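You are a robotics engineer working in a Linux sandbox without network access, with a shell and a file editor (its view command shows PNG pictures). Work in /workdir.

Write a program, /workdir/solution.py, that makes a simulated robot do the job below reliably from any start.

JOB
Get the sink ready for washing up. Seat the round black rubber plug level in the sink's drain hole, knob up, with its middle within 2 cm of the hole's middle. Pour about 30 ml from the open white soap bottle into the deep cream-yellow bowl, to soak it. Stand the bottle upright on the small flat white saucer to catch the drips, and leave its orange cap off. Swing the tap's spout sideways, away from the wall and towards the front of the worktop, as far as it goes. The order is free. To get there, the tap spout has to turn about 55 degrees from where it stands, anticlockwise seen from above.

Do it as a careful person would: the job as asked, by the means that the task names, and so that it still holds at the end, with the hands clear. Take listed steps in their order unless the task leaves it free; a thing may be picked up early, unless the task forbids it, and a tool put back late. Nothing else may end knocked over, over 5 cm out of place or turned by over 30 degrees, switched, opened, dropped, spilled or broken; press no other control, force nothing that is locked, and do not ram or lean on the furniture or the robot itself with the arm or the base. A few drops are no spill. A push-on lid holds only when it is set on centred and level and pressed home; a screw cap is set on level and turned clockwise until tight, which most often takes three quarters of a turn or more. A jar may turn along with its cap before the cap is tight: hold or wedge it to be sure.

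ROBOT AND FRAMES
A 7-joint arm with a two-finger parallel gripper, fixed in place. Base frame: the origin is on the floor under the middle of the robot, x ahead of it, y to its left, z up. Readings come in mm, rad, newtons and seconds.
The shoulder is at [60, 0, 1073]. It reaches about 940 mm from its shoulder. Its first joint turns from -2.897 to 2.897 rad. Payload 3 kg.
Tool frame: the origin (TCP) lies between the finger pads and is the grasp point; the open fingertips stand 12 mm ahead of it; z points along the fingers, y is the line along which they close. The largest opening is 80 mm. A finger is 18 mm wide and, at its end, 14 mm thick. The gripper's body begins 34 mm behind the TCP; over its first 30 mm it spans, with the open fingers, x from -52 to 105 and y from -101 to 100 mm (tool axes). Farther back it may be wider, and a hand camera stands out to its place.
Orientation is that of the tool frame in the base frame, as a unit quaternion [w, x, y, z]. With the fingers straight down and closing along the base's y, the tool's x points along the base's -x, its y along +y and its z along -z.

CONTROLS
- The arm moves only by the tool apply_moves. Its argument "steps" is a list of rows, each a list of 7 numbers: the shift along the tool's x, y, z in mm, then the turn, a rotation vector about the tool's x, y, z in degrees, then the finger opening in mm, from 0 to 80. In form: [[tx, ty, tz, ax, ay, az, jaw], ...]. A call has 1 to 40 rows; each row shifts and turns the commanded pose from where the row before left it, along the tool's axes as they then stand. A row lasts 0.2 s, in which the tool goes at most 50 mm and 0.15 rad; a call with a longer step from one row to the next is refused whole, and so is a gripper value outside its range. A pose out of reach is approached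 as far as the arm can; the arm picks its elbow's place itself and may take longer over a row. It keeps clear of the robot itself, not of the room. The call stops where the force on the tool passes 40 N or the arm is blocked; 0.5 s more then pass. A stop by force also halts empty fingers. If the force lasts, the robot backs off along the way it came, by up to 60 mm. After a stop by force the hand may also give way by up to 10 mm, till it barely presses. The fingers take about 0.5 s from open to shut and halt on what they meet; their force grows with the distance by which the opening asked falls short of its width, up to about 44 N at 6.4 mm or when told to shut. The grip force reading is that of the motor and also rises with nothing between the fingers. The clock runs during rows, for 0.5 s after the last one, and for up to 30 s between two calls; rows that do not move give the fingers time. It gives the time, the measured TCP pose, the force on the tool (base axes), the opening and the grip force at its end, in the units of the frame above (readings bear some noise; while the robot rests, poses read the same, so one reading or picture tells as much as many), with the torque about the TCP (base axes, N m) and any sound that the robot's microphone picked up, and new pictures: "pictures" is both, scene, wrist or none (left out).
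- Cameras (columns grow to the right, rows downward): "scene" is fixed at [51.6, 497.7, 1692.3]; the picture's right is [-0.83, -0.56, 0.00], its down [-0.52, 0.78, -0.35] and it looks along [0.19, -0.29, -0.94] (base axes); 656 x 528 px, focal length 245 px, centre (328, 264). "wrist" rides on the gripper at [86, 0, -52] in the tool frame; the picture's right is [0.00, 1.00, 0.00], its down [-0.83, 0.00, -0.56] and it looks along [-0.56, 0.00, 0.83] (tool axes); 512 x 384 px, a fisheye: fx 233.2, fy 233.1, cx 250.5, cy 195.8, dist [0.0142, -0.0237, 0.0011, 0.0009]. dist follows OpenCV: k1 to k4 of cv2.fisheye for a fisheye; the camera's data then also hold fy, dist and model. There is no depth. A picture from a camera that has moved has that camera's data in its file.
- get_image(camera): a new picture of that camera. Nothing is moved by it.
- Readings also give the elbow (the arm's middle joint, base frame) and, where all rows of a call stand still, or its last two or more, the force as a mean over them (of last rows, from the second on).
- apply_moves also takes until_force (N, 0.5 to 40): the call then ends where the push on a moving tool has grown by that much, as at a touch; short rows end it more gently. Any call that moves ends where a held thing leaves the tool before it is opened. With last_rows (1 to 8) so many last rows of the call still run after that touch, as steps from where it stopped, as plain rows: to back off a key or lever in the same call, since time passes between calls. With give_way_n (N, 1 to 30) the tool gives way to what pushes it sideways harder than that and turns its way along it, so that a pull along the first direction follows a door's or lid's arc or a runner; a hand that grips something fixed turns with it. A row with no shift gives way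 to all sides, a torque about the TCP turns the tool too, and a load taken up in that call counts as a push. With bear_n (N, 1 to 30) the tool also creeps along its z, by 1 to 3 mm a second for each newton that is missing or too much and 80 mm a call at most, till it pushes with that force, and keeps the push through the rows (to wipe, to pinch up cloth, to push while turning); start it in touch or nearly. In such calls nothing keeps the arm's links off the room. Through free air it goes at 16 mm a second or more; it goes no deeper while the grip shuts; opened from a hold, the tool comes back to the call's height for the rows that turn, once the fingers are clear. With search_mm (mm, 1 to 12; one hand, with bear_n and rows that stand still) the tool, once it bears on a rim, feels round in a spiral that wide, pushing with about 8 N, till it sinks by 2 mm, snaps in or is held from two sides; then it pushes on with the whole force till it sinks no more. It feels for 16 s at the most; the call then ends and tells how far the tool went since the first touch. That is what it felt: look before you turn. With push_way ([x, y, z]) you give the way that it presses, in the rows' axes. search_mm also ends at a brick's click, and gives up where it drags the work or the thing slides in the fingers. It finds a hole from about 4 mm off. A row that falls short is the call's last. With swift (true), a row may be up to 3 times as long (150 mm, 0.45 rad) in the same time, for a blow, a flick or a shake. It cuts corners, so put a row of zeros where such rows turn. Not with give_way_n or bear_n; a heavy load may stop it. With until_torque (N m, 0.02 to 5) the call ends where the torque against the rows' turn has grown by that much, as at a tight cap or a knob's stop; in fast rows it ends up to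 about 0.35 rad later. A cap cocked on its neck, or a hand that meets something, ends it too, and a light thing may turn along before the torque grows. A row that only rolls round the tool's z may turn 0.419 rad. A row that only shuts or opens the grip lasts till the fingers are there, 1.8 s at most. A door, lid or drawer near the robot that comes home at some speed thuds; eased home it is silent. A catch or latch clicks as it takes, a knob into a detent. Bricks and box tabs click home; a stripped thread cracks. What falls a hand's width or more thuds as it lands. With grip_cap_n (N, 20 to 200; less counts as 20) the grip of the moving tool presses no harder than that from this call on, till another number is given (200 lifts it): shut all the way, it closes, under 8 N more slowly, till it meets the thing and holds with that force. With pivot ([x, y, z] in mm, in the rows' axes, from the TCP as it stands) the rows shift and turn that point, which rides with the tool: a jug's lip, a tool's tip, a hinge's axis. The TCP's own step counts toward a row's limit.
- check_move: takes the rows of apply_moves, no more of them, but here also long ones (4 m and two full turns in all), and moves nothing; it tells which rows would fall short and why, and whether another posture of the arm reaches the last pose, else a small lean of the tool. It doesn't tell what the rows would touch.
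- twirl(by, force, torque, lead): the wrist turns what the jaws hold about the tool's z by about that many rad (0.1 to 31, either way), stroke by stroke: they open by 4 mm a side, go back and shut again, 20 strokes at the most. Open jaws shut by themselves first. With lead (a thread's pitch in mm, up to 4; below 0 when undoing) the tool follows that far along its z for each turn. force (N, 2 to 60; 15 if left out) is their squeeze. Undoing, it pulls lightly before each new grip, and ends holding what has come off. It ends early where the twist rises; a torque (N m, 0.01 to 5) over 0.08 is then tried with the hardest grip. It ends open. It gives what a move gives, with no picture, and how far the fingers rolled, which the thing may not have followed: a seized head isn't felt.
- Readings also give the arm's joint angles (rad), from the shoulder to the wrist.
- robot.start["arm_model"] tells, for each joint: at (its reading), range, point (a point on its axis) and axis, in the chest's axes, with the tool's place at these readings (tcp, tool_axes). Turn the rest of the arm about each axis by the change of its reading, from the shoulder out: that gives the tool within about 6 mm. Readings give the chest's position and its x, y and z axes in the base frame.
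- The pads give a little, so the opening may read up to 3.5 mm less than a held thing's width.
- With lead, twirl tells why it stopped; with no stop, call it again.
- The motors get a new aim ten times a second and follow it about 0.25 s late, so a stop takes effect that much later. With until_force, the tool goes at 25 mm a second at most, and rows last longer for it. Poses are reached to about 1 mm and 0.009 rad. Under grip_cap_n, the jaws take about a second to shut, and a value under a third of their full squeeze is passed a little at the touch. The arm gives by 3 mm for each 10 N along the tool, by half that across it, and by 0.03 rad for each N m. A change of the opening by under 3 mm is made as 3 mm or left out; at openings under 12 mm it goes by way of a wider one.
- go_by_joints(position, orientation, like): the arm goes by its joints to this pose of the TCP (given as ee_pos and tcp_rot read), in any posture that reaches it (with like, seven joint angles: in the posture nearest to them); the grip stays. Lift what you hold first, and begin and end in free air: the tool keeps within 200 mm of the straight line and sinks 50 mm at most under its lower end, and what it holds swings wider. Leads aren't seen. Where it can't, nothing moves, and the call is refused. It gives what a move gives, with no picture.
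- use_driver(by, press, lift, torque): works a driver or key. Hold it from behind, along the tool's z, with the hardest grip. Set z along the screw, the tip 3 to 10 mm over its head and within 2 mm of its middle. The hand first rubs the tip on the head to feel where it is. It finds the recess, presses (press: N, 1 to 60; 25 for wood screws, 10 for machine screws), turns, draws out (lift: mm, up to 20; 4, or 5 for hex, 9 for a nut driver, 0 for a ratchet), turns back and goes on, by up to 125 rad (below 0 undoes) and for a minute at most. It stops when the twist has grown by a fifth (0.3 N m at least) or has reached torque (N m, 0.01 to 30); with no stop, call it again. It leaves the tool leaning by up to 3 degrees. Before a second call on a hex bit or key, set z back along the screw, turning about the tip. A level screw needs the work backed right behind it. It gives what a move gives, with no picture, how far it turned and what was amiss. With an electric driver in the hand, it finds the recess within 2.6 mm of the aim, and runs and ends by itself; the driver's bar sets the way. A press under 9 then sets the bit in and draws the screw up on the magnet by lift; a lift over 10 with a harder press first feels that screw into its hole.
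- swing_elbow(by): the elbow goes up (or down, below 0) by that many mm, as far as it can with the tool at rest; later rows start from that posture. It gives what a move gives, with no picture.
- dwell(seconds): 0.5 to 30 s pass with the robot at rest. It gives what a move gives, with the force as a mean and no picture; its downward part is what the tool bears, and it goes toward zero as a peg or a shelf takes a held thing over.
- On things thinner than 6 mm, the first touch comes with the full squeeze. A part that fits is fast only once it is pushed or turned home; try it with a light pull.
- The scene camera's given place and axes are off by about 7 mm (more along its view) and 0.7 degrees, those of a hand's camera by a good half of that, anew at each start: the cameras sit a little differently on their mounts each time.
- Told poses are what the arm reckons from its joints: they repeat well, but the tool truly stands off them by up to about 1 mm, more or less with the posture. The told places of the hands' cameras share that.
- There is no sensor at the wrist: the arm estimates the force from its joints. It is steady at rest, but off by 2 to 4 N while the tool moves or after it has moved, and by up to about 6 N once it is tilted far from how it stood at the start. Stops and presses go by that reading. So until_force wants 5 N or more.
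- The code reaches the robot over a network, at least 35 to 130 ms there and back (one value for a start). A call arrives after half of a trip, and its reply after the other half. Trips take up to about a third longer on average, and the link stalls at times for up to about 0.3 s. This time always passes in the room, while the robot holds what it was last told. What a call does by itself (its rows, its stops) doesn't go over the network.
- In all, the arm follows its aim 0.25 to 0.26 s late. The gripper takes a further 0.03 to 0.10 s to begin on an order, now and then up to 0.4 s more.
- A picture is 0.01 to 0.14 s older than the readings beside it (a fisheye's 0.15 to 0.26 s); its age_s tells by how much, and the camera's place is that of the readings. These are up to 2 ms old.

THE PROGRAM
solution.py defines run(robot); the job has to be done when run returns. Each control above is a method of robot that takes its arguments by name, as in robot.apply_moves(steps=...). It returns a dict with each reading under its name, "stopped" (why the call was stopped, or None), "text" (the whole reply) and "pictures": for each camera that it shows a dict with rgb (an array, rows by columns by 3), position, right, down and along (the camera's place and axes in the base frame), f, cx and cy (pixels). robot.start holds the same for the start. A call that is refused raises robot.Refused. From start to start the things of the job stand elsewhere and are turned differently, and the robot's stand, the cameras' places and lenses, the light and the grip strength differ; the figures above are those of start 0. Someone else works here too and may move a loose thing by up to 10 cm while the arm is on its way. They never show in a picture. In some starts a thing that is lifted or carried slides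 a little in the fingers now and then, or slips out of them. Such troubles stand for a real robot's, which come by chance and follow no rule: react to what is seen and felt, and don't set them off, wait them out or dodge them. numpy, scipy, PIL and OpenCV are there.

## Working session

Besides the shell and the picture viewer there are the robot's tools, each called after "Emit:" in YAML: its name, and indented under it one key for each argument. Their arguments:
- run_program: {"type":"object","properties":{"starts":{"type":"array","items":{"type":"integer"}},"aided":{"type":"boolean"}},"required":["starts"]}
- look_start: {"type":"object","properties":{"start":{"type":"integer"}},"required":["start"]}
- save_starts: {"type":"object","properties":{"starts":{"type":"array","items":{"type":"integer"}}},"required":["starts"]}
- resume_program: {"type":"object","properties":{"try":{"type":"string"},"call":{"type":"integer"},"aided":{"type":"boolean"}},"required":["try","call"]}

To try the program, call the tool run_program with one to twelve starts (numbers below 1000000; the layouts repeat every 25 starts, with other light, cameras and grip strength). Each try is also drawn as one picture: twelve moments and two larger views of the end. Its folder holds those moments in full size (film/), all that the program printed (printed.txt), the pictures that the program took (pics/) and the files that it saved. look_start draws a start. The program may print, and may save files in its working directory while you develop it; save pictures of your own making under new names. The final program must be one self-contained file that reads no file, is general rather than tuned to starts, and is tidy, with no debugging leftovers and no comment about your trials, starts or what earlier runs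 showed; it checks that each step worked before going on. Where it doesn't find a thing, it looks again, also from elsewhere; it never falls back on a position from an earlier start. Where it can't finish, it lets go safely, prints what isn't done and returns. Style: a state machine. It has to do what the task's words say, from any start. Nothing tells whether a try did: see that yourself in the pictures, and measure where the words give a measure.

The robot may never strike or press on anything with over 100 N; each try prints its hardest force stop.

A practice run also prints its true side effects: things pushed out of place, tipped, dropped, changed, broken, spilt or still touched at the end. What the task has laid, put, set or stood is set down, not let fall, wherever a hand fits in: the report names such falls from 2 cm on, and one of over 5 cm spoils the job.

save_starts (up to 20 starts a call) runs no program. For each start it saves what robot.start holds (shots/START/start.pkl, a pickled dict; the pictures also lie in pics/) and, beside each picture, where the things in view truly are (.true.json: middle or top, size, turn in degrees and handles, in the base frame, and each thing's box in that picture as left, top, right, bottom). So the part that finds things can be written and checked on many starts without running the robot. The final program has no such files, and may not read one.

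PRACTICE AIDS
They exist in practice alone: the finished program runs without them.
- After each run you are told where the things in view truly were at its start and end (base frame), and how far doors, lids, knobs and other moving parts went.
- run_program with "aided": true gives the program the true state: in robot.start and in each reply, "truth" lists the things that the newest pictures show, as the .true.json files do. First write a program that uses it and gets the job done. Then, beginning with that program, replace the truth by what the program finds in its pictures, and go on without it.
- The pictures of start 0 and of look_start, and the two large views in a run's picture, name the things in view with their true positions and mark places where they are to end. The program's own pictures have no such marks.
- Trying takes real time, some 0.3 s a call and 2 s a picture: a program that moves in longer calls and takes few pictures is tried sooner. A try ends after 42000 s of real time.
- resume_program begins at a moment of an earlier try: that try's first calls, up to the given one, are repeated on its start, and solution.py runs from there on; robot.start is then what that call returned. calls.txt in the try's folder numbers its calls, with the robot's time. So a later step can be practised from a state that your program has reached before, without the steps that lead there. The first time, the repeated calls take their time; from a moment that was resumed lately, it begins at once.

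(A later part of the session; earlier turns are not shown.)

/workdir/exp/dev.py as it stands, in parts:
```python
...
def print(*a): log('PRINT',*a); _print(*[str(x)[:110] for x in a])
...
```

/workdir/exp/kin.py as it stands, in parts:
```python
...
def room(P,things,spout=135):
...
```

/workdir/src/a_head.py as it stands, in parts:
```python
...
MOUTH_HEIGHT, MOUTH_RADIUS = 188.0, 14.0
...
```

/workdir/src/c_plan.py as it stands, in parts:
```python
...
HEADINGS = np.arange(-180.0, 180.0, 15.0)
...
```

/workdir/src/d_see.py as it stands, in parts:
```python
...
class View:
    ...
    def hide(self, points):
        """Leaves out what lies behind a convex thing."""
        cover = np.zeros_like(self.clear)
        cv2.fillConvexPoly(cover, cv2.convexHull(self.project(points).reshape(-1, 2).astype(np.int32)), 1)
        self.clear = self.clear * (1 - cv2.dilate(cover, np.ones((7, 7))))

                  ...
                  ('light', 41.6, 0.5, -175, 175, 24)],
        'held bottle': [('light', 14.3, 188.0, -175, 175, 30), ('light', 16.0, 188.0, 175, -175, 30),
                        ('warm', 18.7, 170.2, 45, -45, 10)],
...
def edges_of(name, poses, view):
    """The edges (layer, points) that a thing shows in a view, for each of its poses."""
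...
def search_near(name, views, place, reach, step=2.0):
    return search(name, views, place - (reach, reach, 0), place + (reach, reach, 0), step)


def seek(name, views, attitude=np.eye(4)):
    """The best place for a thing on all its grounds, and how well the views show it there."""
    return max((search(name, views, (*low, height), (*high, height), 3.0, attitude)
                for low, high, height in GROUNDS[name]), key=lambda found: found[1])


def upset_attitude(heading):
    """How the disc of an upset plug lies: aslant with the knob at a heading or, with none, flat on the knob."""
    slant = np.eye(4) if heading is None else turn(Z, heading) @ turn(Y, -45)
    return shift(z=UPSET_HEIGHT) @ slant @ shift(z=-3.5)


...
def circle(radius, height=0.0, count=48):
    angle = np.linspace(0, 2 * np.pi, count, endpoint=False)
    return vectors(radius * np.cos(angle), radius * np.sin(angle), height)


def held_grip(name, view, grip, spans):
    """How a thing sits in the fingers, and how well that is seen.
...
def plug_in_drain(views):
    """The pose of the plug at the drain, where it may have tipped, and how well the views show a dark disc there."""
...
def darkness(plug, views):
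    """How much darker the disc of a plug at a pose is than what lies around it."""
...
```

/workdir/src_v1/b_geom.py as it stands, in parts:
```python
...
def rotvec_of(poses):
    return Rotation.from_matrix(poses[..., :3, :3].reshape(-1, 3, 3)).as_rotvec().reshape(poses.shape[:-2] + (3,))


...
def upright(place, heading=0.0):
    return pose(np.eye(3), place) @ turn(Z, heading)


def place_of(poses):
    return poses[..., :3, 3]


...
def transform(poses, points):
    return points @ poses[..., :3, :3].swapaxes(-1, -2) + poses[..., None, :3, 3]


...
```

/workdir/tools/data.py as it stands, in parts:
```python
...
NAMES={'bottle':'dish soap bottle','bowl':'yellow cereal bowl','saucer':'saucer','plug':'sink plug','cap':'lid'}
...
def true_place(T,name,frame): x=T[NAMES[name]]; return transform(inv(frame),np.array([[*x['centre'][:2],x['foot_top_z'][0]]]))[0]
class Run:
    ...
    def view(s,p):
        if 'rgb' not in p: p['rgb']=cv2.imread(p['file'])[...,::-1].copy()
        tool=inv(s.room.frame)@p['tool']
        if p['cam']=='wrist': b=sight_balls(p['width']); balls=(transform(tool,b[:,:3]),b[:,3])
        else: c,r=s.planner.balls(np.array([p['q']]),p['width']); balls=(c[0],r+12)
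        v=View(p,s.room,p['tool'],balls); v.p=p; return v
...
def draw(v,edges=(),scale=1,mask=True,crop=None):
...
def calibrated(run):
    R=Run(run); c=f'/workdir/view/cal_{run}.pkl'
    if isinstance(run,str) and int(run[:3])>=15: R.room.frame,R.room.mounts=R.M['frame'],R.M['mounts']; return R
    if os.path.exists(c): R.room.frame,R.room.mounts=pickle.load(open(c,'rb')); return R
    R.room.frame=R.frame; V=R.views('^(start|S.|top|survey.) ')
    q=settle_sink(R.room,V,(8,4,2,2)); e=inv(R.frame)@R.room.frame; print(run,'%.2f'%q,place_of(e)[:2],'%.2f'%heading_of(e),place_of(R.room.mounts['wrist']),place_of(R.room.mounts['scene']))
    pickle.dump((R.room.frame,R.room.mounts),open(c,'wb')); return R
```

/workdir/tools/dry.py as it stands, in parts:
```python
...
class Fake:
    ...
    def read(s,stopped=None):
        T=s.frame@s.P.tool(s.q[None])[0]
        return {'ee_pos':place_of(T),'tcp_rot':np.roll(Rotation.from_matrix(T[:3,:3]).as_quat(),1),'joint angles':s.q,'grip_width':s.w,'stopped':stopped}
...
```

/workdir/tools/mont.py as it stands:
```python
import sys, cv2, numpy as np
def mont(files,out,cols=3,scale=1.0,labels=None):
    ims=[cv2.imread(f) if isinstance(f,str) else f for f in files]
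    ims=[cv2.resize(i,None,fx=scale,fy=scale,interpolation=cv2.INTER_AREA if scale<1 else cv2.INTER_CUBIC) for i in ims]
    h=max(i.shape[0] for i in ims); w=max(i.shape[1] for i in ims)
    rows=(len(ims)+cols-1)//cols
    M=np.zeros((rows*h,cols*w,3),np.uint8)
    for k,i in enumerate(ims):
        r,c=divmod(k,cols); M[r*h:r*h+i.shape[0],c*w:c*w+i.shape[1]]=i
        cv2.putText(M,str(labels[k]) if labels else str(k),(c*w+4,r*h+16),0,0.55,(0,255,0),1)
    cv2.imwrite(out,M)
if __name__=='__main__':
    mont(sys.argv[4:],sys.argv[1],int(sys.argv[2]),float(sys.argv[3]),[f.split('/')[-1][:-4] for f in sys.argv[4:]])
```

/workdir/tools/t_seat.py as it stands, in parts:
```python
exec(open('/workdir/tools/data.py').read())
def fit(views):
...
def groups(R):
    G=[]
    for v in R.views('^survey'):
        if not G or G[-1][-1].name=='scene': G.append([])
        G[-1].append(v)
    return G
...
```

View /workdir/view/a.png

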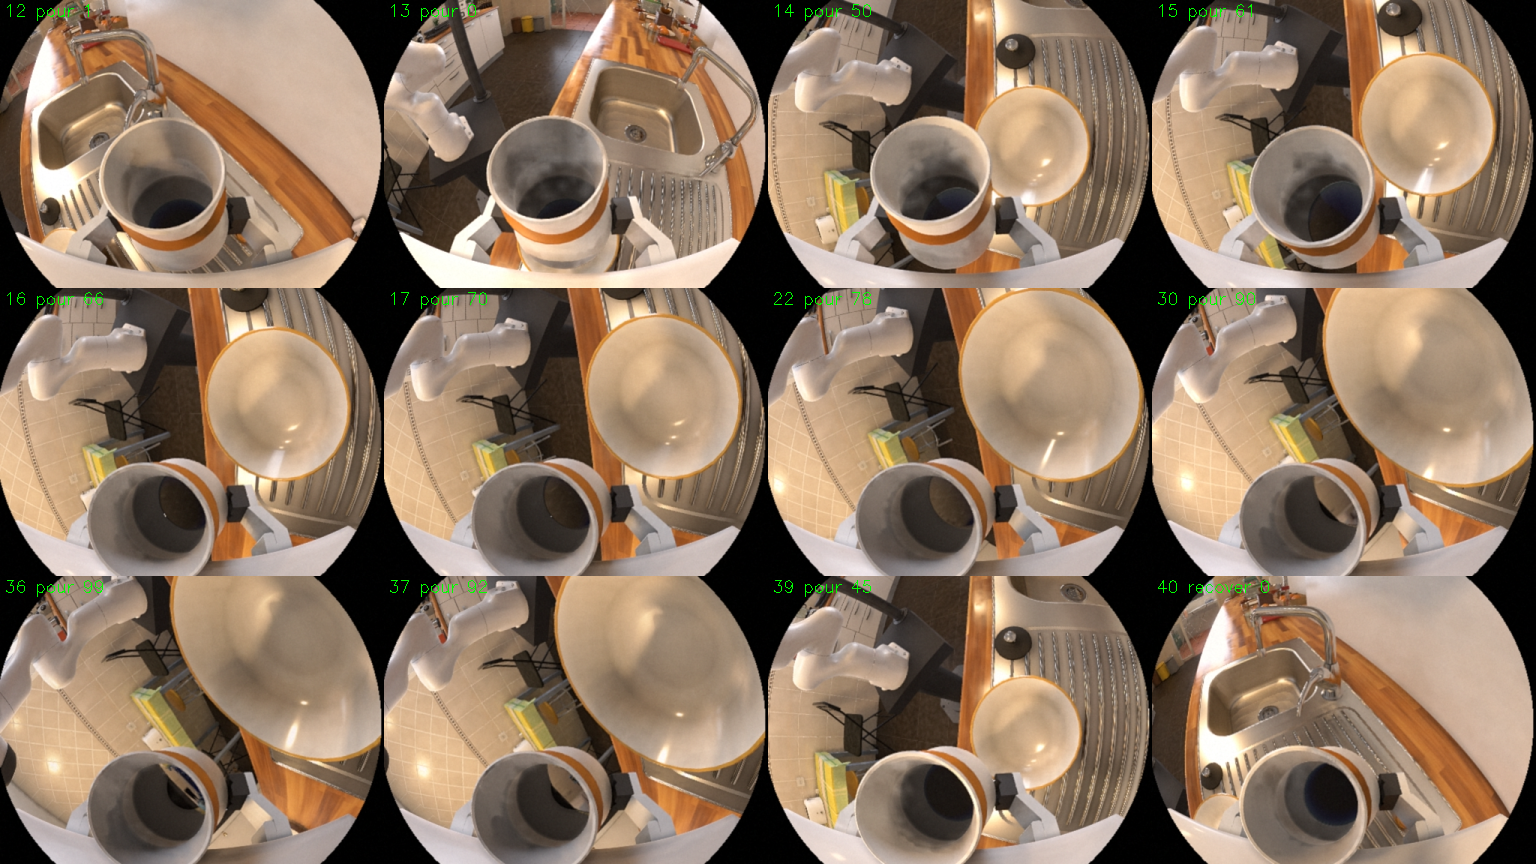

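```bash
cd /workdir && grep -v -E "search bowl|soap_in|neck_w|CPU|search (plug|cap|saucer|bottle) 4|survey|pour (apply|get_i)|close_in" runs/021_start43/log.txt | cut -c1-175 | sed -n '6,120p'; sed -n '/STATE pour/,/STATE recover/p' runs/021_start43/log.txt | head -30 | cut -c1-150
```

```text
   settle_sink 0.90
   spout_heading 134.5 0.58
   plug_in_drain [ -1.   -4.7 763. ] tilt 30.0/0.00 true [ -74.7 -237.9  902. ] 0
FRAME err [ 1.1 -1.   0. ] 0.03 [ 1.  -0.7  3.1]
STATE choose None
STATE plan_grasp soap {'bowl': [-108, -447, 902], 'saucer': [-85, -894, 900], 'bottle': [48, -542, 902], 'cap': [142, -501, 902], 'plug': [-74, -239, 902]} 134.5
PLAN BY_BODY 60.0 13.6 [ 0.9  0.  -0.3] roll -1.0
   search bottle 1 [  47.4 -543.2  902. ] 0.65 true [  46.7 -542.1  902. ]
   search bottle 1 [  47.  -544.4  902. ] 0.51 true [  46.7 -542.1  902. ]
   search bottle 1 [  47.  -544.7  902. ] 0.54 true [  46.7 -542.1  902. ]
   search bottle 1 [  47.4 -544.2  902. ] 0.51 true [  46.7 -542.1  902. ]
STATE grasp soap
31 grasp get_i0 t 49.5 p [  47.4 -544.3 1011.7] z [ 47  81 -34] F [-0.  -1.3  0.4] w 80.1 0.1  pic9 
   held_grip bottle [ 1.1  0.3 -1.7] piv -0.2 0.68
32 grasp apply2 t 51.5 p [  47.2 -544.4 1011.8] z [ 47  81 -34] F [-0.6 -1.2  0.6] w 56.4 40.7   
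35 grasp get_i0 t 53.7 p [  47.2 -544.4 1011.8] z [ 47  81 -34] F [-0.7 -1.1  0.7] w 56.4 40.7  pic10 
   held_grip bottle [ 1.3 -1.4 -2. ] piv -0.1 0.60
36 grasp apply2 t 55.0 p [  47.5 -544.2 1026.2] z [ 47  81 -34] F [-0.4 -0.8 -2.3] w 56.4 41.3   
38 grasp get_i0 t 56.1 p [  47.5 -544.1 1026.1] z [ 47  81 -34] F [-0.4 -1.  -2.3] w 56.4 41.1  pic11 
   held_grip bottle [0.8 0.1 0.3] piv -0.3 0.63
STATE pour soap
PRINT pour: the bottle has slipped
STATE recover soap
43 recover apply40 t 64.4 p [  48.  -543.7 1060.5] z [ 47  81 -34] F [-0.8 -1.3  0.6] w 43.2 41.1   STOP stopped in row 10: the force on the tool changed by as much as was ask
44 recover apply2 t 65.7 p [  48.  -543.7 1060.5] z [ 47  81 -34] F [-0.6 -1.3  0.5] w 80.1 0.0   
45 recover apply12 t 75.6 p [  -4.4 -633.2 1218.5] z [ 47  81 -35] F [-1.3 -1.   0.5] w 80.1 0.0   
   spout_heading 134.5 0.60
   plug_in_drain [  2.4  -2.3 763. ] tilt 25.6/0.00 true [ -74.7 -237.9  902. ] 0
FRAME err [ 1.1 -1.   0. ] 0.03 [ 1.  -0.7  3.1]
STATE choose None
STATE plan_grasp soap {'bowl': [-108, -447, 902], 'saucer': [-85, -894, 900], 'bottle': [44, -537, 902], 'cap': [142, -501, 902], 'plug': [-74, -239, 902]} 134.5
PLAN BY_BODY 60.0 13.6 [ 0.9  0.  -0.3] roll -1.0
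   search bottle 1 [  43.4 -538.7  902. ] 0.65 true [  42.5 -537.8  902. ]
   search bottle 1 [  42.8 -539.9  902. ] 0.60 true [  42.5 -537.8  902. ]
   search bottle 1 [  42.9 -540.2  902. ] 0.56 true [  42.5 -537.8  902. ]
   search bottle 1 [  42.9 -540.2  902. ] 0.52 true [  42.5 -537.8  902. ]
STATE grasp soap
78 grasp get_i0 t 126.0 p [  43.8 -540.4 1012.4] z [ 48  81 -34] F [-0.8 -1.4  0.2] w 80.1 0.2  pic21 
   held_grip bottle [ 1.8  0.9 -2.2] piv -0.2 0.68
79 grasp apply2 t 128.0 p [  43.5 -540.4 1012.6] z [ 47  81 -34] F [-1.6 -1.3  2.6] w 56.6 41.0   
82 grasp get_i0 t 130.2 p [  43.5 -540.4 1012.6] z [ 47  81 -34] F [-1.6 -1.3  2.6] w 56.6 41.0  pic22 
   held_grip bottle [ 1.8 -2.4 -2.4] piv -0.1 0.64
83 grasp apply3 t 131.7 p [  43.8 -540.2 1025.9] z [ 48  81 -34] F [-1.8 -1.  -3. ] w 56.6 41.3   
85 grasp get_i0 t 132.8 p [  43.9 -540.2 1026. ] z [ 47  81 -34] F [-1.6 -1.1 -3. ] w 56.6 40.9  pic23 
   held_grip bottle [-1.5 -0.2 -0.4] piv 0.7 0.66
STATE pour soap
   held_grip bottle [-1.7 -0.  -0.5] piv 0.8 0.65
   held_grip bottle [-1.5  0.  -0.4] piv 0.7 0.65
PRINT Poured about 28 ml.
STATE stand_bottle bottle
180 stand_bottle apply18 t 248.3 p [ -88.  -892.4 1090.4] z [ 91  24 -33] F [ 1.1  1.5 -2.5] w 56.4 40.8   
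182 stand_bottle get_i0 t 249.4 p [ -87.7 -892.2 1090.2] z [ 91  24 -33] F [ 1.   1.3 -2.6] w 56.4 39.9  pic55 
   held_grip bottle [0.1 0.6 0.1] piv -0.0 0.67
184 stand_bottle get_i0 t 250.9 p [ -87.7 -892.2 1090.2] z [ 91  24 -33] F [ 1.   1.1 -2.4] w 56.4 40.6  pic56 
   search saucer 1 [ -85.6 -887.1  900. ] 0.78 true [ -87.8 -894.1  900. ]
185 stand_bottle apply3 t 252.5 p [ -87.2 -892.9 1032.1] z [ 90  24 -35] F [ 1.4  1.  -2.6] w 56.4 40.1   
187 stand_bottle get_i0 t 253.6 p [ -87.1 -892.8 1032.1] z [ 91  25 -34] F [ 1.1  1.1 -2.7] w 56.4 40.5  pic57 
   held_grip bottle [-0.1  1.1  0.2] piv 0.1 0.65
188 stand_bottle apply1 t 254.6 p [ -87.1 -892.9 1032.5] z [ 91  24 -34] F [ 1.1  0.7 -2.8] w 56.4 40.2   
189 stand_bottle apply15 t 257.4 p [ -86.6 -893.7 1018. ] z [ 91  24 -34] F [ 1.5  0.9 -0.3] w 56.4 40.6   STOP stopped in row 10: the force on the tool changed by as much as 
TOUCH bottle 905.8 true [ -84.2 -893.4  908. ]
191 stand_bottle get_i0 t 258.5 p [ -86.6 -893.7 1018. ] z [ 91  24 -34] F [ 1.3  0.7 -0.1] w 56.4 39.9  pic58 
   search saucer 1 [ -86.3 -877.2  900. ] 0.72 true [ -87.8 -894.1  900. ]
192 stand_bottle apply3 t 259.9 p [ -87.3 -892.8 1089.5] z [ 91  24 -34] F [ 1.1  1.1 -1.9] w 56.4 40.3   
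PRINT Once more: the saucer isn't under the bottle.
STATE follow_saucer bottle
193 follow_saucer apply1 t 260.8 p [ -86.7 -892.9 1118.2] z [ 91  24 -34] F [ 0.  0. -3.] w 56.4 40.2   
195 follow_saucer get_i0 t 261.9 p [ -87.3 -893.1 1118.9] z [ 91  24 -34] F [-0.3  0.3 -2.8] w 56.4 40.1  pic59 
   held_grip bottle [0.  1.1 0.3] piv 0.0 0.66
196 follow_saucer apply8 t 264.4 p [-144.9 -678.9 1118. ] z [ 90  24 -35] F [ 1.6  0.6 -2.5] w 56.4 40.0   
198 follow_saucer get_i0 t 265.5 p [-144.8 -679.7 1119.2] z [ 91  24 -35] F [ 1.1  0.4 -2.2] w 56.4 40.6  pic60 
   held_grip bottle [0.2 0.9 0.3] piv 0.0 0.63
200 follow_saucer get_i0 t 266.9 p [-144.8 -679.7 1119.1] z [ 90  24 -35] F [ 1.   0.6 -2.3] w 56.4 40.2  pic61 
202 follow_saucer get_i0 t 268.1 p [-144.8 -679.7 1119.1] z [ 91  24 -35] F [ 1.1  0.6 -2.5] w 56.4 40.1  pic62 
   search saucer 2 [ -85.7 -894.6  900. ] 0.77 true [ -87.8 -894.1  900. ]
STATE stand_bottle bottle
203 stand_bottle apply8 t 270.7 p [ -86.6 -893.3 1090.9] z [ 94   0 -34] F [ 1.6  1.4 -2.2] w 56.4 40.3   
205 stand_bottle get_i0 t 271.8 p [ -86.8 -892.9 1090.4] z [ 94   0 -35] F [ 1.4  1.4 -2.6] w 56.4 40.2  pic63 
   held_grip bottle [0.3 0.5 0.3] piv -0.1 0.66
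207 stand_bottle get_i0 t 273.2 p [ -86.8 -893.  1090.3] z [ 94   0 -35] F [ 1.6  1.5 -2.7] w 56.4 39.9  pic64 
   search saucer 1 [ -85.7 -887.8  900. ] 0.78 true [ -87.8 -894.1  900. ]
208 stand_bottle apply3 t 274.6 p [ -87.6 -893.5 1031.5] z [ 94   0 -35] F [ 1.3  1.8 -2.7] w 56.4 40.6   
210 stand_bottle get_i0 t 275.7 p [ -87.3 -893.1 1031.6] z [ 94   0 -35] F [ 1.5  1.8 -2.5] w 56.4 40.5  pic65 
   held_grip bottle [-0.6  0.8  0.4] piv 0.3 0.65
211 stand_bottle apply1 t 276.8 p [ -87.  -893.1 1031.9] z [ 94   0 -34] F [ 1.4  1.7 -2.7] w 56.4 40.4   
212 stand_bottle apply15 t 279.4 p [ -87.1 -893.1 1018.1] z [ 94   0 -34] F [2.3 1.6 0. ] w 56.4 40.4   STOP stopped in row 10: the force on the tool changed by as much as was
TOUCH bottle 906.1 true [ -84.2 -893.4  908. ]
214 stand_bottle get_i0 t 280.5 p [ -87.1 -893.1 1018.1] z [ 94   0 -34] F [ 2.2  1.6 -0.1] w 56.4 39.9  pic66 
   search saucer 1 [ -86.7 -879.2  900. ] 0.70 true [ -87.8 -894.1  900. ]
215 stand_bottle apply2 t 281.9 p [ -87.1 -893.1 1018.2] z [ 94   0 -34] F [2.1 1.6 0.1] w 80.1 0.0   
216 stand_bottle apply7 t 283.9 p [-138.3 -892.8 1036.3] z [ 94   0 -33] F [1.6 1.8 0.8] w 80.1 0.1   
218 stand_bottle get_i0 t 285.0 p [-138.5 -893.  1036.2] z [ 94   0 -34] F [1.5 1.5 0.8] w 80.1 0.0  pic67 
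219 stand_bottle apply3 t 286.4 p [-189.9 -893.2 1054.9] z [ 94   0 -34] F [2.8 0.9 0.1] w 80.1 0.1   
221 stand_bottle get_i0 t 287.5 p [-190.1 -893.3 1055.2] z [ 94   0 -34] F [2.3 1.5 0.5] w 80.1 0.0  pic68 
   search bottle 2 [ -85.5 -894.5  908. ] 0.64 true [ -84.2 -893.4  908. ]
   search saucer 2 [ -85.7 -894.9  900. ] 0.82 true [ -87.8 -894.1  900. ]
STATE choose bottle
STATE plan_grasp plug {'bowl': [-108, -447, 902], 'saucer': [-86, -895, 900], 'bottle': [-85, -894, 908], 'cap': [142, -501, 902], 'plug': [-74, -239, 902]} 134.5
PLAN BY_KNOB -165.0 11.7 [ 0.2  0.  -1. ] roll -1.0
   search plug 1 [ -73.8 -237.2  902. ] 0.80 true [ -74.7 -237.9  902. ]
   search plug 1 [ -73.8 -237.4  902. ] 0.80 true [ -74.7 -237.9  902. ]
   search plug 1 [ -74.  -237.2  902. ] 0.80 true [ -74.7 -237.9  902. ]
   search plug 1 [ -73.9 -237.1  902. ] 0.79 true [ -74.7 -237.9  902. ]
STATE grasp plug
240 grasp apply2 t 318.3 p [ -74.  -237.1  926.4] z [-17  -5 -98] F [ 0.6 -0.6  0.7] w 19.2 41.8   
242 grasp apply2 t 320.4 p [ -74.1 -237.2  939.6] z [-17  -5 -98] F [ 1.3  0.4 -0.6] w 19.2 40.9   
244 grasp get_i0 t 321.6 p [ -74.2 -237.2  940.1] z [-17  -5 -98] F [ 1.3  0.3 -0.2] w 19.2 40.5  pic73 
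STATE seat_plug plug
245 seat_plug apply40 t 330.5 p [ -89.7 -238.4  942.1] z [  2 -18 -98] F [ 1.7  0.1 -0.6] w 19.2 41.2   
246 seat_plug apply40 t 339.1 p [-108.  -239.9  943.1] z [ 17   1 -98] F [0.8 0.6 0.5] w 8.0 0.1   
247 seat_plug apply2 t 339.6 p [-107.8 -239.6  942.8] z [ 17   1 -98] F [0.9 0.6 0.6] w 0.0 30.1   STOP stopped in row 1: the held thing left the tool; the commanded pose is n
PRINT seat_plug: stopped in row 1: the held thing left the tool; the commanded pose is now the measured one
STATE recover plug
249 recover apply2 t 342.5 p [-108.  -239.6  942.8] z [ 17   1 -98] F [0.9 0.6 0.4] w 43.5 0.1   
250 recover apply10 t 352.4 p [-127.3 -240.5 1171.3] z [ 17   1 -98] F [ 0.1 -0.  -1.1] w 43.5 0.0   
STATE pour soap
39 pour apply9 t 59.0 p [  47.9 -543.8 1089. ] z [ 47  81 -35] F [-1.8 -0.8 -2.1] w 43.4 40.1   
41 pour get_i0 t 60.1 p [  47.9 -543.8 1088.8] z [ 47  81 -35] F [-1.8 -0.8 -2.1] w 43.2 40.4  pic12 
CPU pour 0.3
PRINT pour: the bottle has slipped
STATE recover soap
STATE pour soap
86 pour apply9 t 135.7 p [  43.8 -540.1 1090.7] z [ 47  81 -34] F [-0.6 -2.3 -2.6] w 56.6 41.0   
88 pour get_i0 t 136.9 p [  43.8 -540.1 1091.1] z [ 47  81 -34] F [-0.8 -2.4 -2.7] w 56.6 40.9  pic24 
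   held_grip bottle [-1.7 -0.  -0.5] piv 0.8 0.65
89 pour apply31 t 143.9 p [-109.6 -452.3 1091.1] z [-47  82 -33] F [-1.3 -0.9 -0.8] w 56.6 40.3   
91 pour get_i0 t 145.1 p [-109.4 -452.3 1090.9] z [-47  82 -33] F [-1.1 -1.  -0.7] w 56.6 40.4  pic25 
   held_grip bottle [-1.5  0.  -0.4] piv 0.7 0.65
92 pour apply14 t 148.8 p [-123.2 -501.2 1075.1] z [-60  34 -73] F [-0.4 -0.4 -1.7] w 56.6 40.4   
94 pour get_i0 t 150.2 p [-123.2 -501.1 1075.5] z [-60  34 -72] F [-0.8 -0.5 -1.6] w 56.6 40.6  pic26 
   search bowl 1 [-108.7 -448.8  902. ] 0.71 true [-110.2 -447.2  902. ]
   soap_in_bowl 0.0 [-108.7 -448.8  901.8]
   neck_warmth 0.16 tilt 50.2
95 pour apply4 t 152.0 p [-124.2 -507.2 1059.7] z [-64  20 -75] F [-0.7 -0.3 -1.7] w 56.6 40.8   
97 pour get_i0 t 153.4 p [-124.2 -507.2 1059.8] z [-64  20 -75] F [-0.6 -0.5 -1.7] w 56.6 40.9  pic27 
   search bowl 1 [-108.5 -448.7  902. ] 0.75 true [-110.2 -447.2  902. ]
   soap_in_bowl 0.0 [-108.5 -448.8  902.1]
   neck_warmth 0.10 tilt 61.7
98 pour apply2 t 154.6 p [-125.1 -508.1 1053.7] z [-65  14 -74] F [-0.6  0.8 -2.3] w 56.6 41.3   
100 pour get_i0 t 156.0 p [-125.1 -508.1 1053.7] z [-65  14 -74] F [-0.4  0.7 -2. ] w 56.6 41.1  pic28 
   search bowl 1 [-108.6 -449.   902. ] 0.76 true [-110.2 -447.2  902. ]
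   soap_in_bowl 0.0 [-108.7 -449.1  902.6]
   neck_warmth 0.10 tilt 66.2
101 pour apply1 t 157.0 p [-124.6 -509.2 1047.1] z [-67   9 -74] F [ 0.4  0.8 -2. ] w 56.4 40.3   
103 pour get_i0 t 158.4 p [-124.5 -509.4 1047.7] z [-67   9 -74] F [-0.1  0.5 -2.1] w 56.4 40.8  pic29 
```

```bash
cd /workdir && export OMP_NUM_THREADS=1 OPENBLAS_NUM_THREADS=1 && cat > /tmp/v1.py <<'E'
exec(open('/workdir/tools/data.py').read())
R=calibrated('021_start36'); ims=[];lab=[]
first=[p for p in R.pics if p['n']==11][0]['grip']
for p in R.pics:
    if p['n'] in (13,15,16,22,36,39,40,41) and p['cam']=='wrist':
        out=[]
        for unmask in (0,1):
            v=R.view(p)
            if unmask: v.clear=np.ones_like(v.clear)
            t=time.process_time(); g,f=held_grip('bottle',v,first,[(0,0),(-.75,.75),(-27,3),(-27,27)]); t=time.process_time()-t
            b=inv(R.room.frame)@p['tool']@inv(g)
            out+=[place_of(first@inv(g)),'piv %.1f fit %.2f tilt %.1f'%(np.degrees(rotvec_of(first@inv(g))[1]),f,np.degrees(np.arccos(b[2,2]))),transform(b,np.array([[0,0,94.]]))[0]]
        T=p['T'][NAMES['bottle']]
        print(p['n'],*out,'true',T['tilt'],transform(inv(R.room.frame),np.array([T['centre']]))[0],'%.2f'%t)
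        ims.append(draw(v,edges_of('held bottle',b,v),1,False)); lab.append(str(p['n']))
mont(ims,'view/a.png',4,.75,lab)
E
python /tmp/v1.py
```

```text
13 [ -5.1   1.4 -15.4] piv 2.4 fit 0.65 tilt 2.8 [-133.5 -401.2 1070.7] [ -5.3   1.5 -15.4] piv 2.5 fit 0.69 tilt 2.9 [-133.6 -401.3 1070.7] true 2 [-134.7 -399.2 1072. ] 0.17
15 [  6.1   1.8 -15.6] piv -2.7 fit 0.68 tilt 58.0 [-174.8 -463.6 1046.4] [  6.    1.8 -15.7] piv -2.6 fit 0.71 tilt 58.0 [-174.9 -463.6 1046.4] true 56 [-174.3 -461.4 1046. ] 0.16
16 [ 33.3   1.4 -20. ] piv -14.2 fit 0.23 tilt 55.0 [-181.9 -465.7 1033.1] [ 34.3   0.9 -20.6] piv -14.6 fit 0.23 tilt 54.8 [-182.  -466.  1032.2] true 51 [-176.4 -459.3 1037. ] 0.16
22 [ 34.    1.3 -19.9] piv -14.5 fit 0.21 tilt 66.7 [-184.7 -470.5 1017.4] [ 34.    0.9 -21.5] piv -14.3 fit 0.25 tilt 66.8 [-185.3 -471.7 1016.6] true 63 [-179.3 -463.6 1020. ] 0.15
36 [ 34.3   1.4 -15.8] piv -15.0 fit 0.17 tilt 86.5 [-182.7 -466.5 1028. ] [ 33.5   1.1 -20.9] piv -14.2 fit 0.19 tilt 87.1 [-185.3 -470.4 1028. ] true 83 [-179.3 -462.1 1027. ] 0.16
39 [ 33.9  -0.1 -21.5] piv -14.3 fit 0.26 tilt 34.7 [-172.4 -449.5 1053.1] [ 34.5   1.2 -16.7] piv -15.0 fit 0.23 tilt 34.4 [-171.6 -447.5 1057.3] true 30 [-168.7 -444.5 1062. ] 0.16
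40 [34.8  0.8 -5.8] piv -16.5 fit 0.23 tilt 18.8 [  43.1 -435.4 1077.5] [ 32.4   0.3 -23.1] piv -13.5 fit 0.25 tilt 15.8 [  45.  -433.  1061.5] true 18 [  43.5 -434.5 1074. ] 0.16
41 [35.3  0.3 -3. ] piv -17.1 fit 0.22 tilt 19.7 [  43.8 -437.6 1017. ] [ 32.5   0.7 -22.5] piv -13.6 fit 0.24 tilt 16.2 [  45.2 -434.4  999.2] true 18 [  43.5 -435.9 1010. ] 0.16
```

View /workdir/view/a.png

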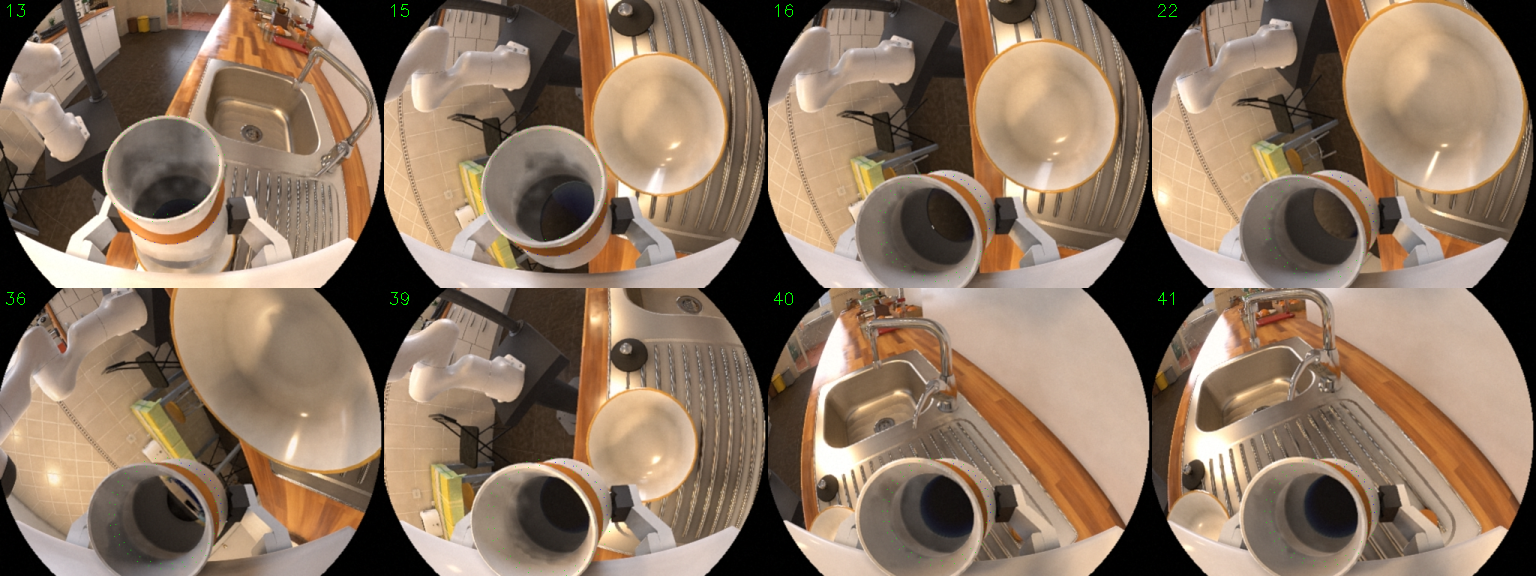

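```bash
cd /workdir && export OMP_NUM_THREADS=1 OPENBLAS_NUM_THREADS=1 && sed -i 's/\[(0,0),(-.75,.75),(-27,3),(-27,27)\]/[(0,0),(-4.5,4.5),(-27,3),(-27,18)]/' /tmp/v1.py && python /tmp/v1.py
cat > /tmp/v2.py <<'E'
exec(open('/workdir/tools/data.py').read())
# plug statistics in the surveys
for run in sys.argv[1:]:
    try: R=calibrated(run)
    except Exception as e: print(run,e); continue
    S=[p for p in R.pics if p['tag']=='survey']; groups=[];cur=[]
    for p in S:
        cur.append(p)
        if p['cam']=='scene': groups.append(cur); cur=[]
    for g in (groups[0],groups[-1]):
        V=[R.view(p) for p in g]; T=g[-1]['T']
        if NAMES['plug'] not in T: continue
        t=true_place(T,'plug',R.room.frame); pl,df=plug_in_drain(V)
        for v in V:
            for n,h in (('bottle',np.vstack([circle(17, MOUTH_HEIGHT), circle(19, 171), circle(30, 125), circle(30)])),('bowl',np.vstack([circle(68, 57), circle(35)]))):
                if NAMES[n] in T: v.hide(true_place(T,n,R.room.frame)+h)
        out=[]
        if t[2]>800:
            p,f=search_near('plug',V,t,6); out.append('TRUE %.2f dark %.2f'%(f,darkness(upright(p),V)))
        else:
            c=[]
            for upset,heading in [(False,None),(True,None),*((True,h) for h in HEADINGS[::2])]:
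                a=upset_attitude(heading) if upset else np.eye(4); p,f=seek('plug',V,a); d=darkness(upright(p)@a,V)
                if norm(p[:2])>20: c.append((f,d,upset,p))
            c.sort(key=lambda x:-x[0]); out.append('false '+' '.join('%.2f/%.2f%s'%(f,d,'u'*u) for f,d,u,p in c[:2])); c=[x for x in c if x[1]>.3]; out.append('darkfalse '+' '.join('%.2f/%.2f%s %s'%(f,d,'u'*u,p.round()) for f,d,u,p in c[:1]))
        print(run,'drain(%s) %.2f tilt %.0f'%('empty' if t[2]>800 else 'PLUG',df,np.degrees(np.arccos(pl[2,2]))),*out,flush=True)
E
(python /tmp/v2.py $(ls runs | grep -E "^(021)_") $(ls runs | grep -E "^(017)_" | head -6) > /tmp/o1.txt & python /tmp/v2.py $(ls runs | grep -E "^(020)_") $(ls runs | grep -E "^(017)_" | tail -6) > /tmp/o2.txt; wait); cat /tmp/o1.txt /tmp/o2.txt | grep TRUE | sort -k7 | head -40;  cat /tmp/o1.txt /tmp/o2.txt | grep -v TRUE | sort -k3
```

```text
13 [ -5.8   1.5 -15.5] piv 2.6 fit 0.65 tilt 3.1 [-133.6 -401.4 1070.6] [ -4.6   1.5 -15.4] piv 2.2 fit 0.68 tilt 2.6 [-133.7 -401.  1070.7] true 2 [-134.7 -399.2 1072. ] 0.42
15 [  5.7   1.8 -15.8] piv -2.5 fit 0.69 tilt 58.1 [-174.9 -463.8 1046.4] [  5.9   1.9 -15.8] piv -2.6 fit 0.72 tilt 58.1 [-175.  -463.7 1046.4] true 56 [-174.3 -461.4 1046. ] 0.40
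16 [ 38.3   4.7 -10.9] piv -17.3 fit 0.61 tilt 53.2 [-180.7 -459.4 1038.5] [ 38.2   4.7 -10.3] piv -17.4 fit 0.53 tilt 53.1 [-180.3 -459.  1038.9] true 51 [-176.4 -459.3 1037. ] 0.44
22 [ 38.5   4.8 -12. ] piv -17.3 fit 0.52 tilt 64.9 [-183.8 -464.2 1021.2] [ 38.5   4.7 -10.7] piv -17.5 fit 0.46 tilt 64.8 [-183.  -463.3 1021.6] true 63 [-179.3 -463.6 1020. ] 0.41
36 [ 39.1   4.5 -13.9] piv -17.3 fit 0.41 tilt 84.9 [-184.8 -463.9 1029.2] [ 37.8   4.8 -10.9] piv -17.1 fit 0.44 tilt 85.0 [-182.7 -461.5 1029.7] true 83 [-179.3 -462.1 1027. ] 0.41
39 [ 37.6   4.9 -12.3] piv -16.9 fit 0.61 tilt 33.6 [-173.6 -445.5 1061.6] [ 37.9   4.7 -10.4] piv -17.2 fit 0.54 tilt 33.4 [-172.7 -444.8 1062.9] true 30 [-168.7 -444.5 1062. ] 0.43
40 [ 35.4   4.6 -11.6] piv -16.0 fit 0.56 tilt 18.3 [  40.6 -432.1 1072. ] [ 35.5   4.5 -12.3] piv -16.0 fit 0.52 tilt 18.3 [  40.8 -431.9 1071.3] true 18 [  43.5 -434.5 1074. ] 0.43
41 [ 35.4   4.7 -12.3] piv -15.9 fit 0.44 tilt 18.5 [  41.1 -433.4 1008.4] [ 35.5   4.7 -12.3] piv -16.0 fit 0.53 tilt 18.5 [  41.2 -433.3 1008.3] true 18 [  43.5 -435.9 1010. ] 0.43
020_start35 drain(empty) 0.51 tilt 25 TRUE 0.65 dark 0.52
021_start35 drain(empty) 0.50 tilt 27 TRUE 0.69 dark 0.54
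020_start35 drain(empty) 0.45 tilt 29 TRUE 0.69 dark 0.56
021_start35 drain(empty) 0.46 tilt 29 TRUE 0.72 dark 0.52
020_start28 drain(empty) 0.00 tilt 35 TRUE 0.74 dark 0.64
017_start13 drain(empty) 0.00 tilt 34 TRUE 0.76 dark 0.82
020_start31 drain(empty) 0.00 tilt 34 TRUE 0.79 dark 0.54
017_start19 drain(empty) 0.00 tilt 11 TRUE 0.79 dark 0.83
020_start33 drain(empty) 0.00 tilt 35 TRUE 0.79 dark 0.91
021_start44 drain(empty) 0.00 tilt 33 TRUE 0.79 dark 0.93
017_start24 drain(empty) 0.00 tilt 24 TRUE 0.80 dark 0.70
021_start39 drain(empty) 0.00 tilt 30 TRUE 0.80 dark 0.80
020_start44 drain(empty) 0.00 tilt 32 TRUE 0.80 dark 0.88
021_start38 drain(empty) 0.00 tilt 28 TRUE 0.80 dark 0.88
021_start33 drain(empty) 0.00 tilt 30 TRUE 0.80 dark 0.93
017_start22 drain(empty) 0.00 tilt 28 TRUE 0.81 dark 0.89
017_start4 drain(empty) 0.00 tilt 31 TRUE 0.82 dark 0.67
020_start34 drain(empty) 0.00 tilt 30 TRUE 0.82 dark 0.70
021_start34 drain(empty) 0.00 tilt 30 TRUE 0.82 dark 0.70
017_start23 drain(empty) 0.00 tilt 25 TRUE 0.82 dark 0.76
021_start26 drain(empty) 0.00 tilt 32 TRUE 0.82 dark 0.81
021_start29 drain(empty) 0.00 tilt 9 TRUE 0.83 dark 0.82
017_start5 drain(empty) 0.00 tilt 36 TRUE 0.83 dark 0.85
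021_start43 drain(empty) 0.00 tilt 30 TRUE 0.83 dark 0.87
017_start1 drain(empty) 0.00 tilt 20 TRUE 0.84 dark 0.80
021_start36 drain(empty) 0.00 tilt 32 TRUE 0.84 dark 0.81
020_start32 drain(empty) 0.00 tilt 34 TRUE 0.84 dark 0.85
020_start40 drain(empty) 0.00 tilt 25 TRUE 0.85 dark 0.77
020_start42 drain(empty) 0.00 tilt 28 TRUE 0.85 dark 0.78
017_start11 drain(empty) 0.00 tilt 34 TRUE 0.85 dark 0.84
021_start30 drain(empty) 0.00 tilt 34 TRUE 0.85 dark 0.84
017_start14 drain(empty) 0.00 tilt 24 TRUE 0.85 dark 0.88
017_start20 drain(empty) 0.00 tilt 30 TRUE 0.85 dark 0.89
021_start41 drain(empty) 0.00 tilt 31 TRUE 0.86 dark 0.84
017_start16 drain(empty) 0.00 tilt 35 TRUE 0.86 dark 0.87
020_start25 drain(empty) 0.00 tilt 28 TRUE 0.86 dark 0.90
020_start37 drain(empty) 0.00 tilt 28 TRUE 0.87 dark 0.87
020_start27 drain(empty) 0.00 tilt 29 TRUE 0.87 dark 0.91
021_start39 drain(PLUG) 0.47 tilt 3 false 0.57/0.21 0.47/0.09u darkfalse 0.47/0.46u [ 216. -858.  902.]
020_start31 drain(PLUG) 0.51 tilt 1 false 0.59/0.83u 0.56/0.26 darkfalse 0.59/0.83u [  131. -1030.   902.]
021_start29 drain(PLUG) 0.52 tilt 3 false 0.58/0.22 0.53/0.36u darkfalse 0.53/0.36u [ 241. -809.  902.]
020_start25 drain(PLUG) 0.53 tilt 6 false 0.55/0.10u 0.50/0.15u darkfalse 0.50/0.32u [-118. -465.  902.]
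021_start26 drain(PLUG) 0.55 tilt 4 false 0.54/0.22 0.51/0.44u darkfalse 0.51/0.44u [ 218. -864.  902.]
021_start30 drain(PLUG) 0.55 tilt 4 false 0.58/0.21 0.51/0.20u darkfalse 0.48/0.52u [ 209. -814.  902.]
021_start36 drain(PLUG) 0.57 tilt 3 false 0.53/0.36 0.51/0.30u darkfalse 0.53/0.36 [-167. -421.  902.]
017_start23 drain(PLUG) 0.57 tilt 6 false 0.56/0.75u 0.55/0.38u darkfalse 0.56/0.75u [ 209. -815.  902.]
017_start24 drain(PLUG) 0.57 tilt 7 false 0.58/0.46 0.58/0.53u darkfalse 0.58/0.46 [-103. -843.  902.]
017_start20 drain(PLUG) 0.59 tilt 10 false 0.55/0.42u 0.54/0.20u darkfalse 0.55/0.42u [ 227. -402.  902.]
017_start13 drain(PLUG) 0.59 tilt 10 false 0.56/0.21 0.53/0.49u darkfalse 0.53/0.49u [ 239. -802.  902.]
021_start38 drain(PLUG) 0.59 tilt 9 false 0.55/0.66u 0.52/0.37u darkfalse 0.55/0.66u [ 209. -813.  902.]
017_start14 drain(PLUG) 0.60 tilt 1 false 0.57/0.74u 0.56/0.21 darkfalse 0.57/0.74u [ 211. -814.  902.]
017_start1 drain(PLUG) 0.60 tilt 7 false 0.59/0.55u 0.56/0.39u darkfalse 0.59/0.55u [ 237. -801.  902.]
021_start33 drain(PLUG) 0.61 tilt 1 false 0.58/0.48u 0.56/0.30u darkfalse 0.58/0.48u [ 237. -804.  902.]
017_start22 drain(PLUG) 0.61 tilt 6 false 0.59/0.49u 0.57/0.30u darkfalse 0.59/0.49u [ 240. -802.  902.]
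020_start37 drain(PLUG) 0.62 tilt 3 false 0.56/0.39u 0.54/0.08u darkfalse 0.56/0.39u [ 241. -801.  902.]
017_start11 drain(PLUG) 0.62 tilt 4 false 0.55/0.74u 0.52/0.26u darkfalse 0.55/0.74u [ 211. -812.  902.]
017_start4 drain(PLUG) 0.62 tilt 6 false 0.59/0.63u 0.57/0.30u darkfalse 0.59/0.63u [ 211. -813.  902.]
020_start27 drain(PLUG) 0.63 tilt 7 false 0.54/0.67u 0.53/0.10u darkfalse 0.54/0.67u [ 211. -814.  902.]
021_start43 drain(PLUG) 0.63 tilt 7 false 0.57/0.72u 0.54/0.44u darkfalse 0.57/0.72u [ 213. -814.  902.]
017_start5 drain(PLUG) 0.65 tilt 4 false 0.59/0.20 0.57/0.18u darkfalse 0.53/0.32u [ 238. -805.  902.]
020_start44 drain(PLUG) 0.66 tilt 4 false 0.59/0.20 0.53/-0.72u darkfalse 0.50/0.49u [-121. -465.  902.]
020_start42 drain(PLUG) 0.66 tilt 8 false 0.61/0.40u 0.60/0.35u darkfalse 0.61/0.40u [ 242. -808.  902.]
021_start41 drain(PLUG) 0.67 tilt 4 false 0.57/0.67u 0.54/0.07u darkfalse 0.57/0.67u [ 209. -813.  902.]
020_start28 drain(PLUG) 0.68 tilt 5 false 0.55/0.52u 0.55/0.43 darkfalse 0.55/0.52u [ 235. -803.  902.]
020_start34 drain(PLUG) 0.69 tilt 25 false 0.60/0.44 0.59/0.51u darkfalse 0.60/0.44 [-101. -826.  902.]
021_start44 drain(PLUG) 0.69 tilt 4 false 0.56/0.18 0.52/-0.66u darkfalse 0.51/0.70u [-114. -463.  902.]
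021_start34 drain(PLUG) 0.71 tilt 1 false 0.59/0.44 0.59/0.64u darkfalse 0.59/0.44 [-101. -831.  902.]
020_start33 drain(PLUG) 0.71 tilt 2 false 0.58/0.43u 0.50/0.29u darkfalse 0.58/0.43u [ 231. -803.  902.]
020_start40 drain(PLUG) 0.72 tilt 2 false 0.55/0.64u 0.55/0.64 darkfalse 0.55/0.64u [ 210. -814.  902.]
017_start16 drain(PLUG) 0.74 tilt 3 false 0.54/0.20 0.48/0.09u darkfalse 0.40/0.45u [ 216. -418.  902.]
017_start19 drain(PLUG) 0.75 tilt 0 false 0.54/0.19 0.51/0.28u darkfalse 0.47/0.31u [ 254. -829.  902.]
020_start32 drain(PLUG) 0.78 tilt 4 false 0.55/0.25 0.52/0.22u darkfalse 0.49/0.47u [ 239. -819.  902.]
```

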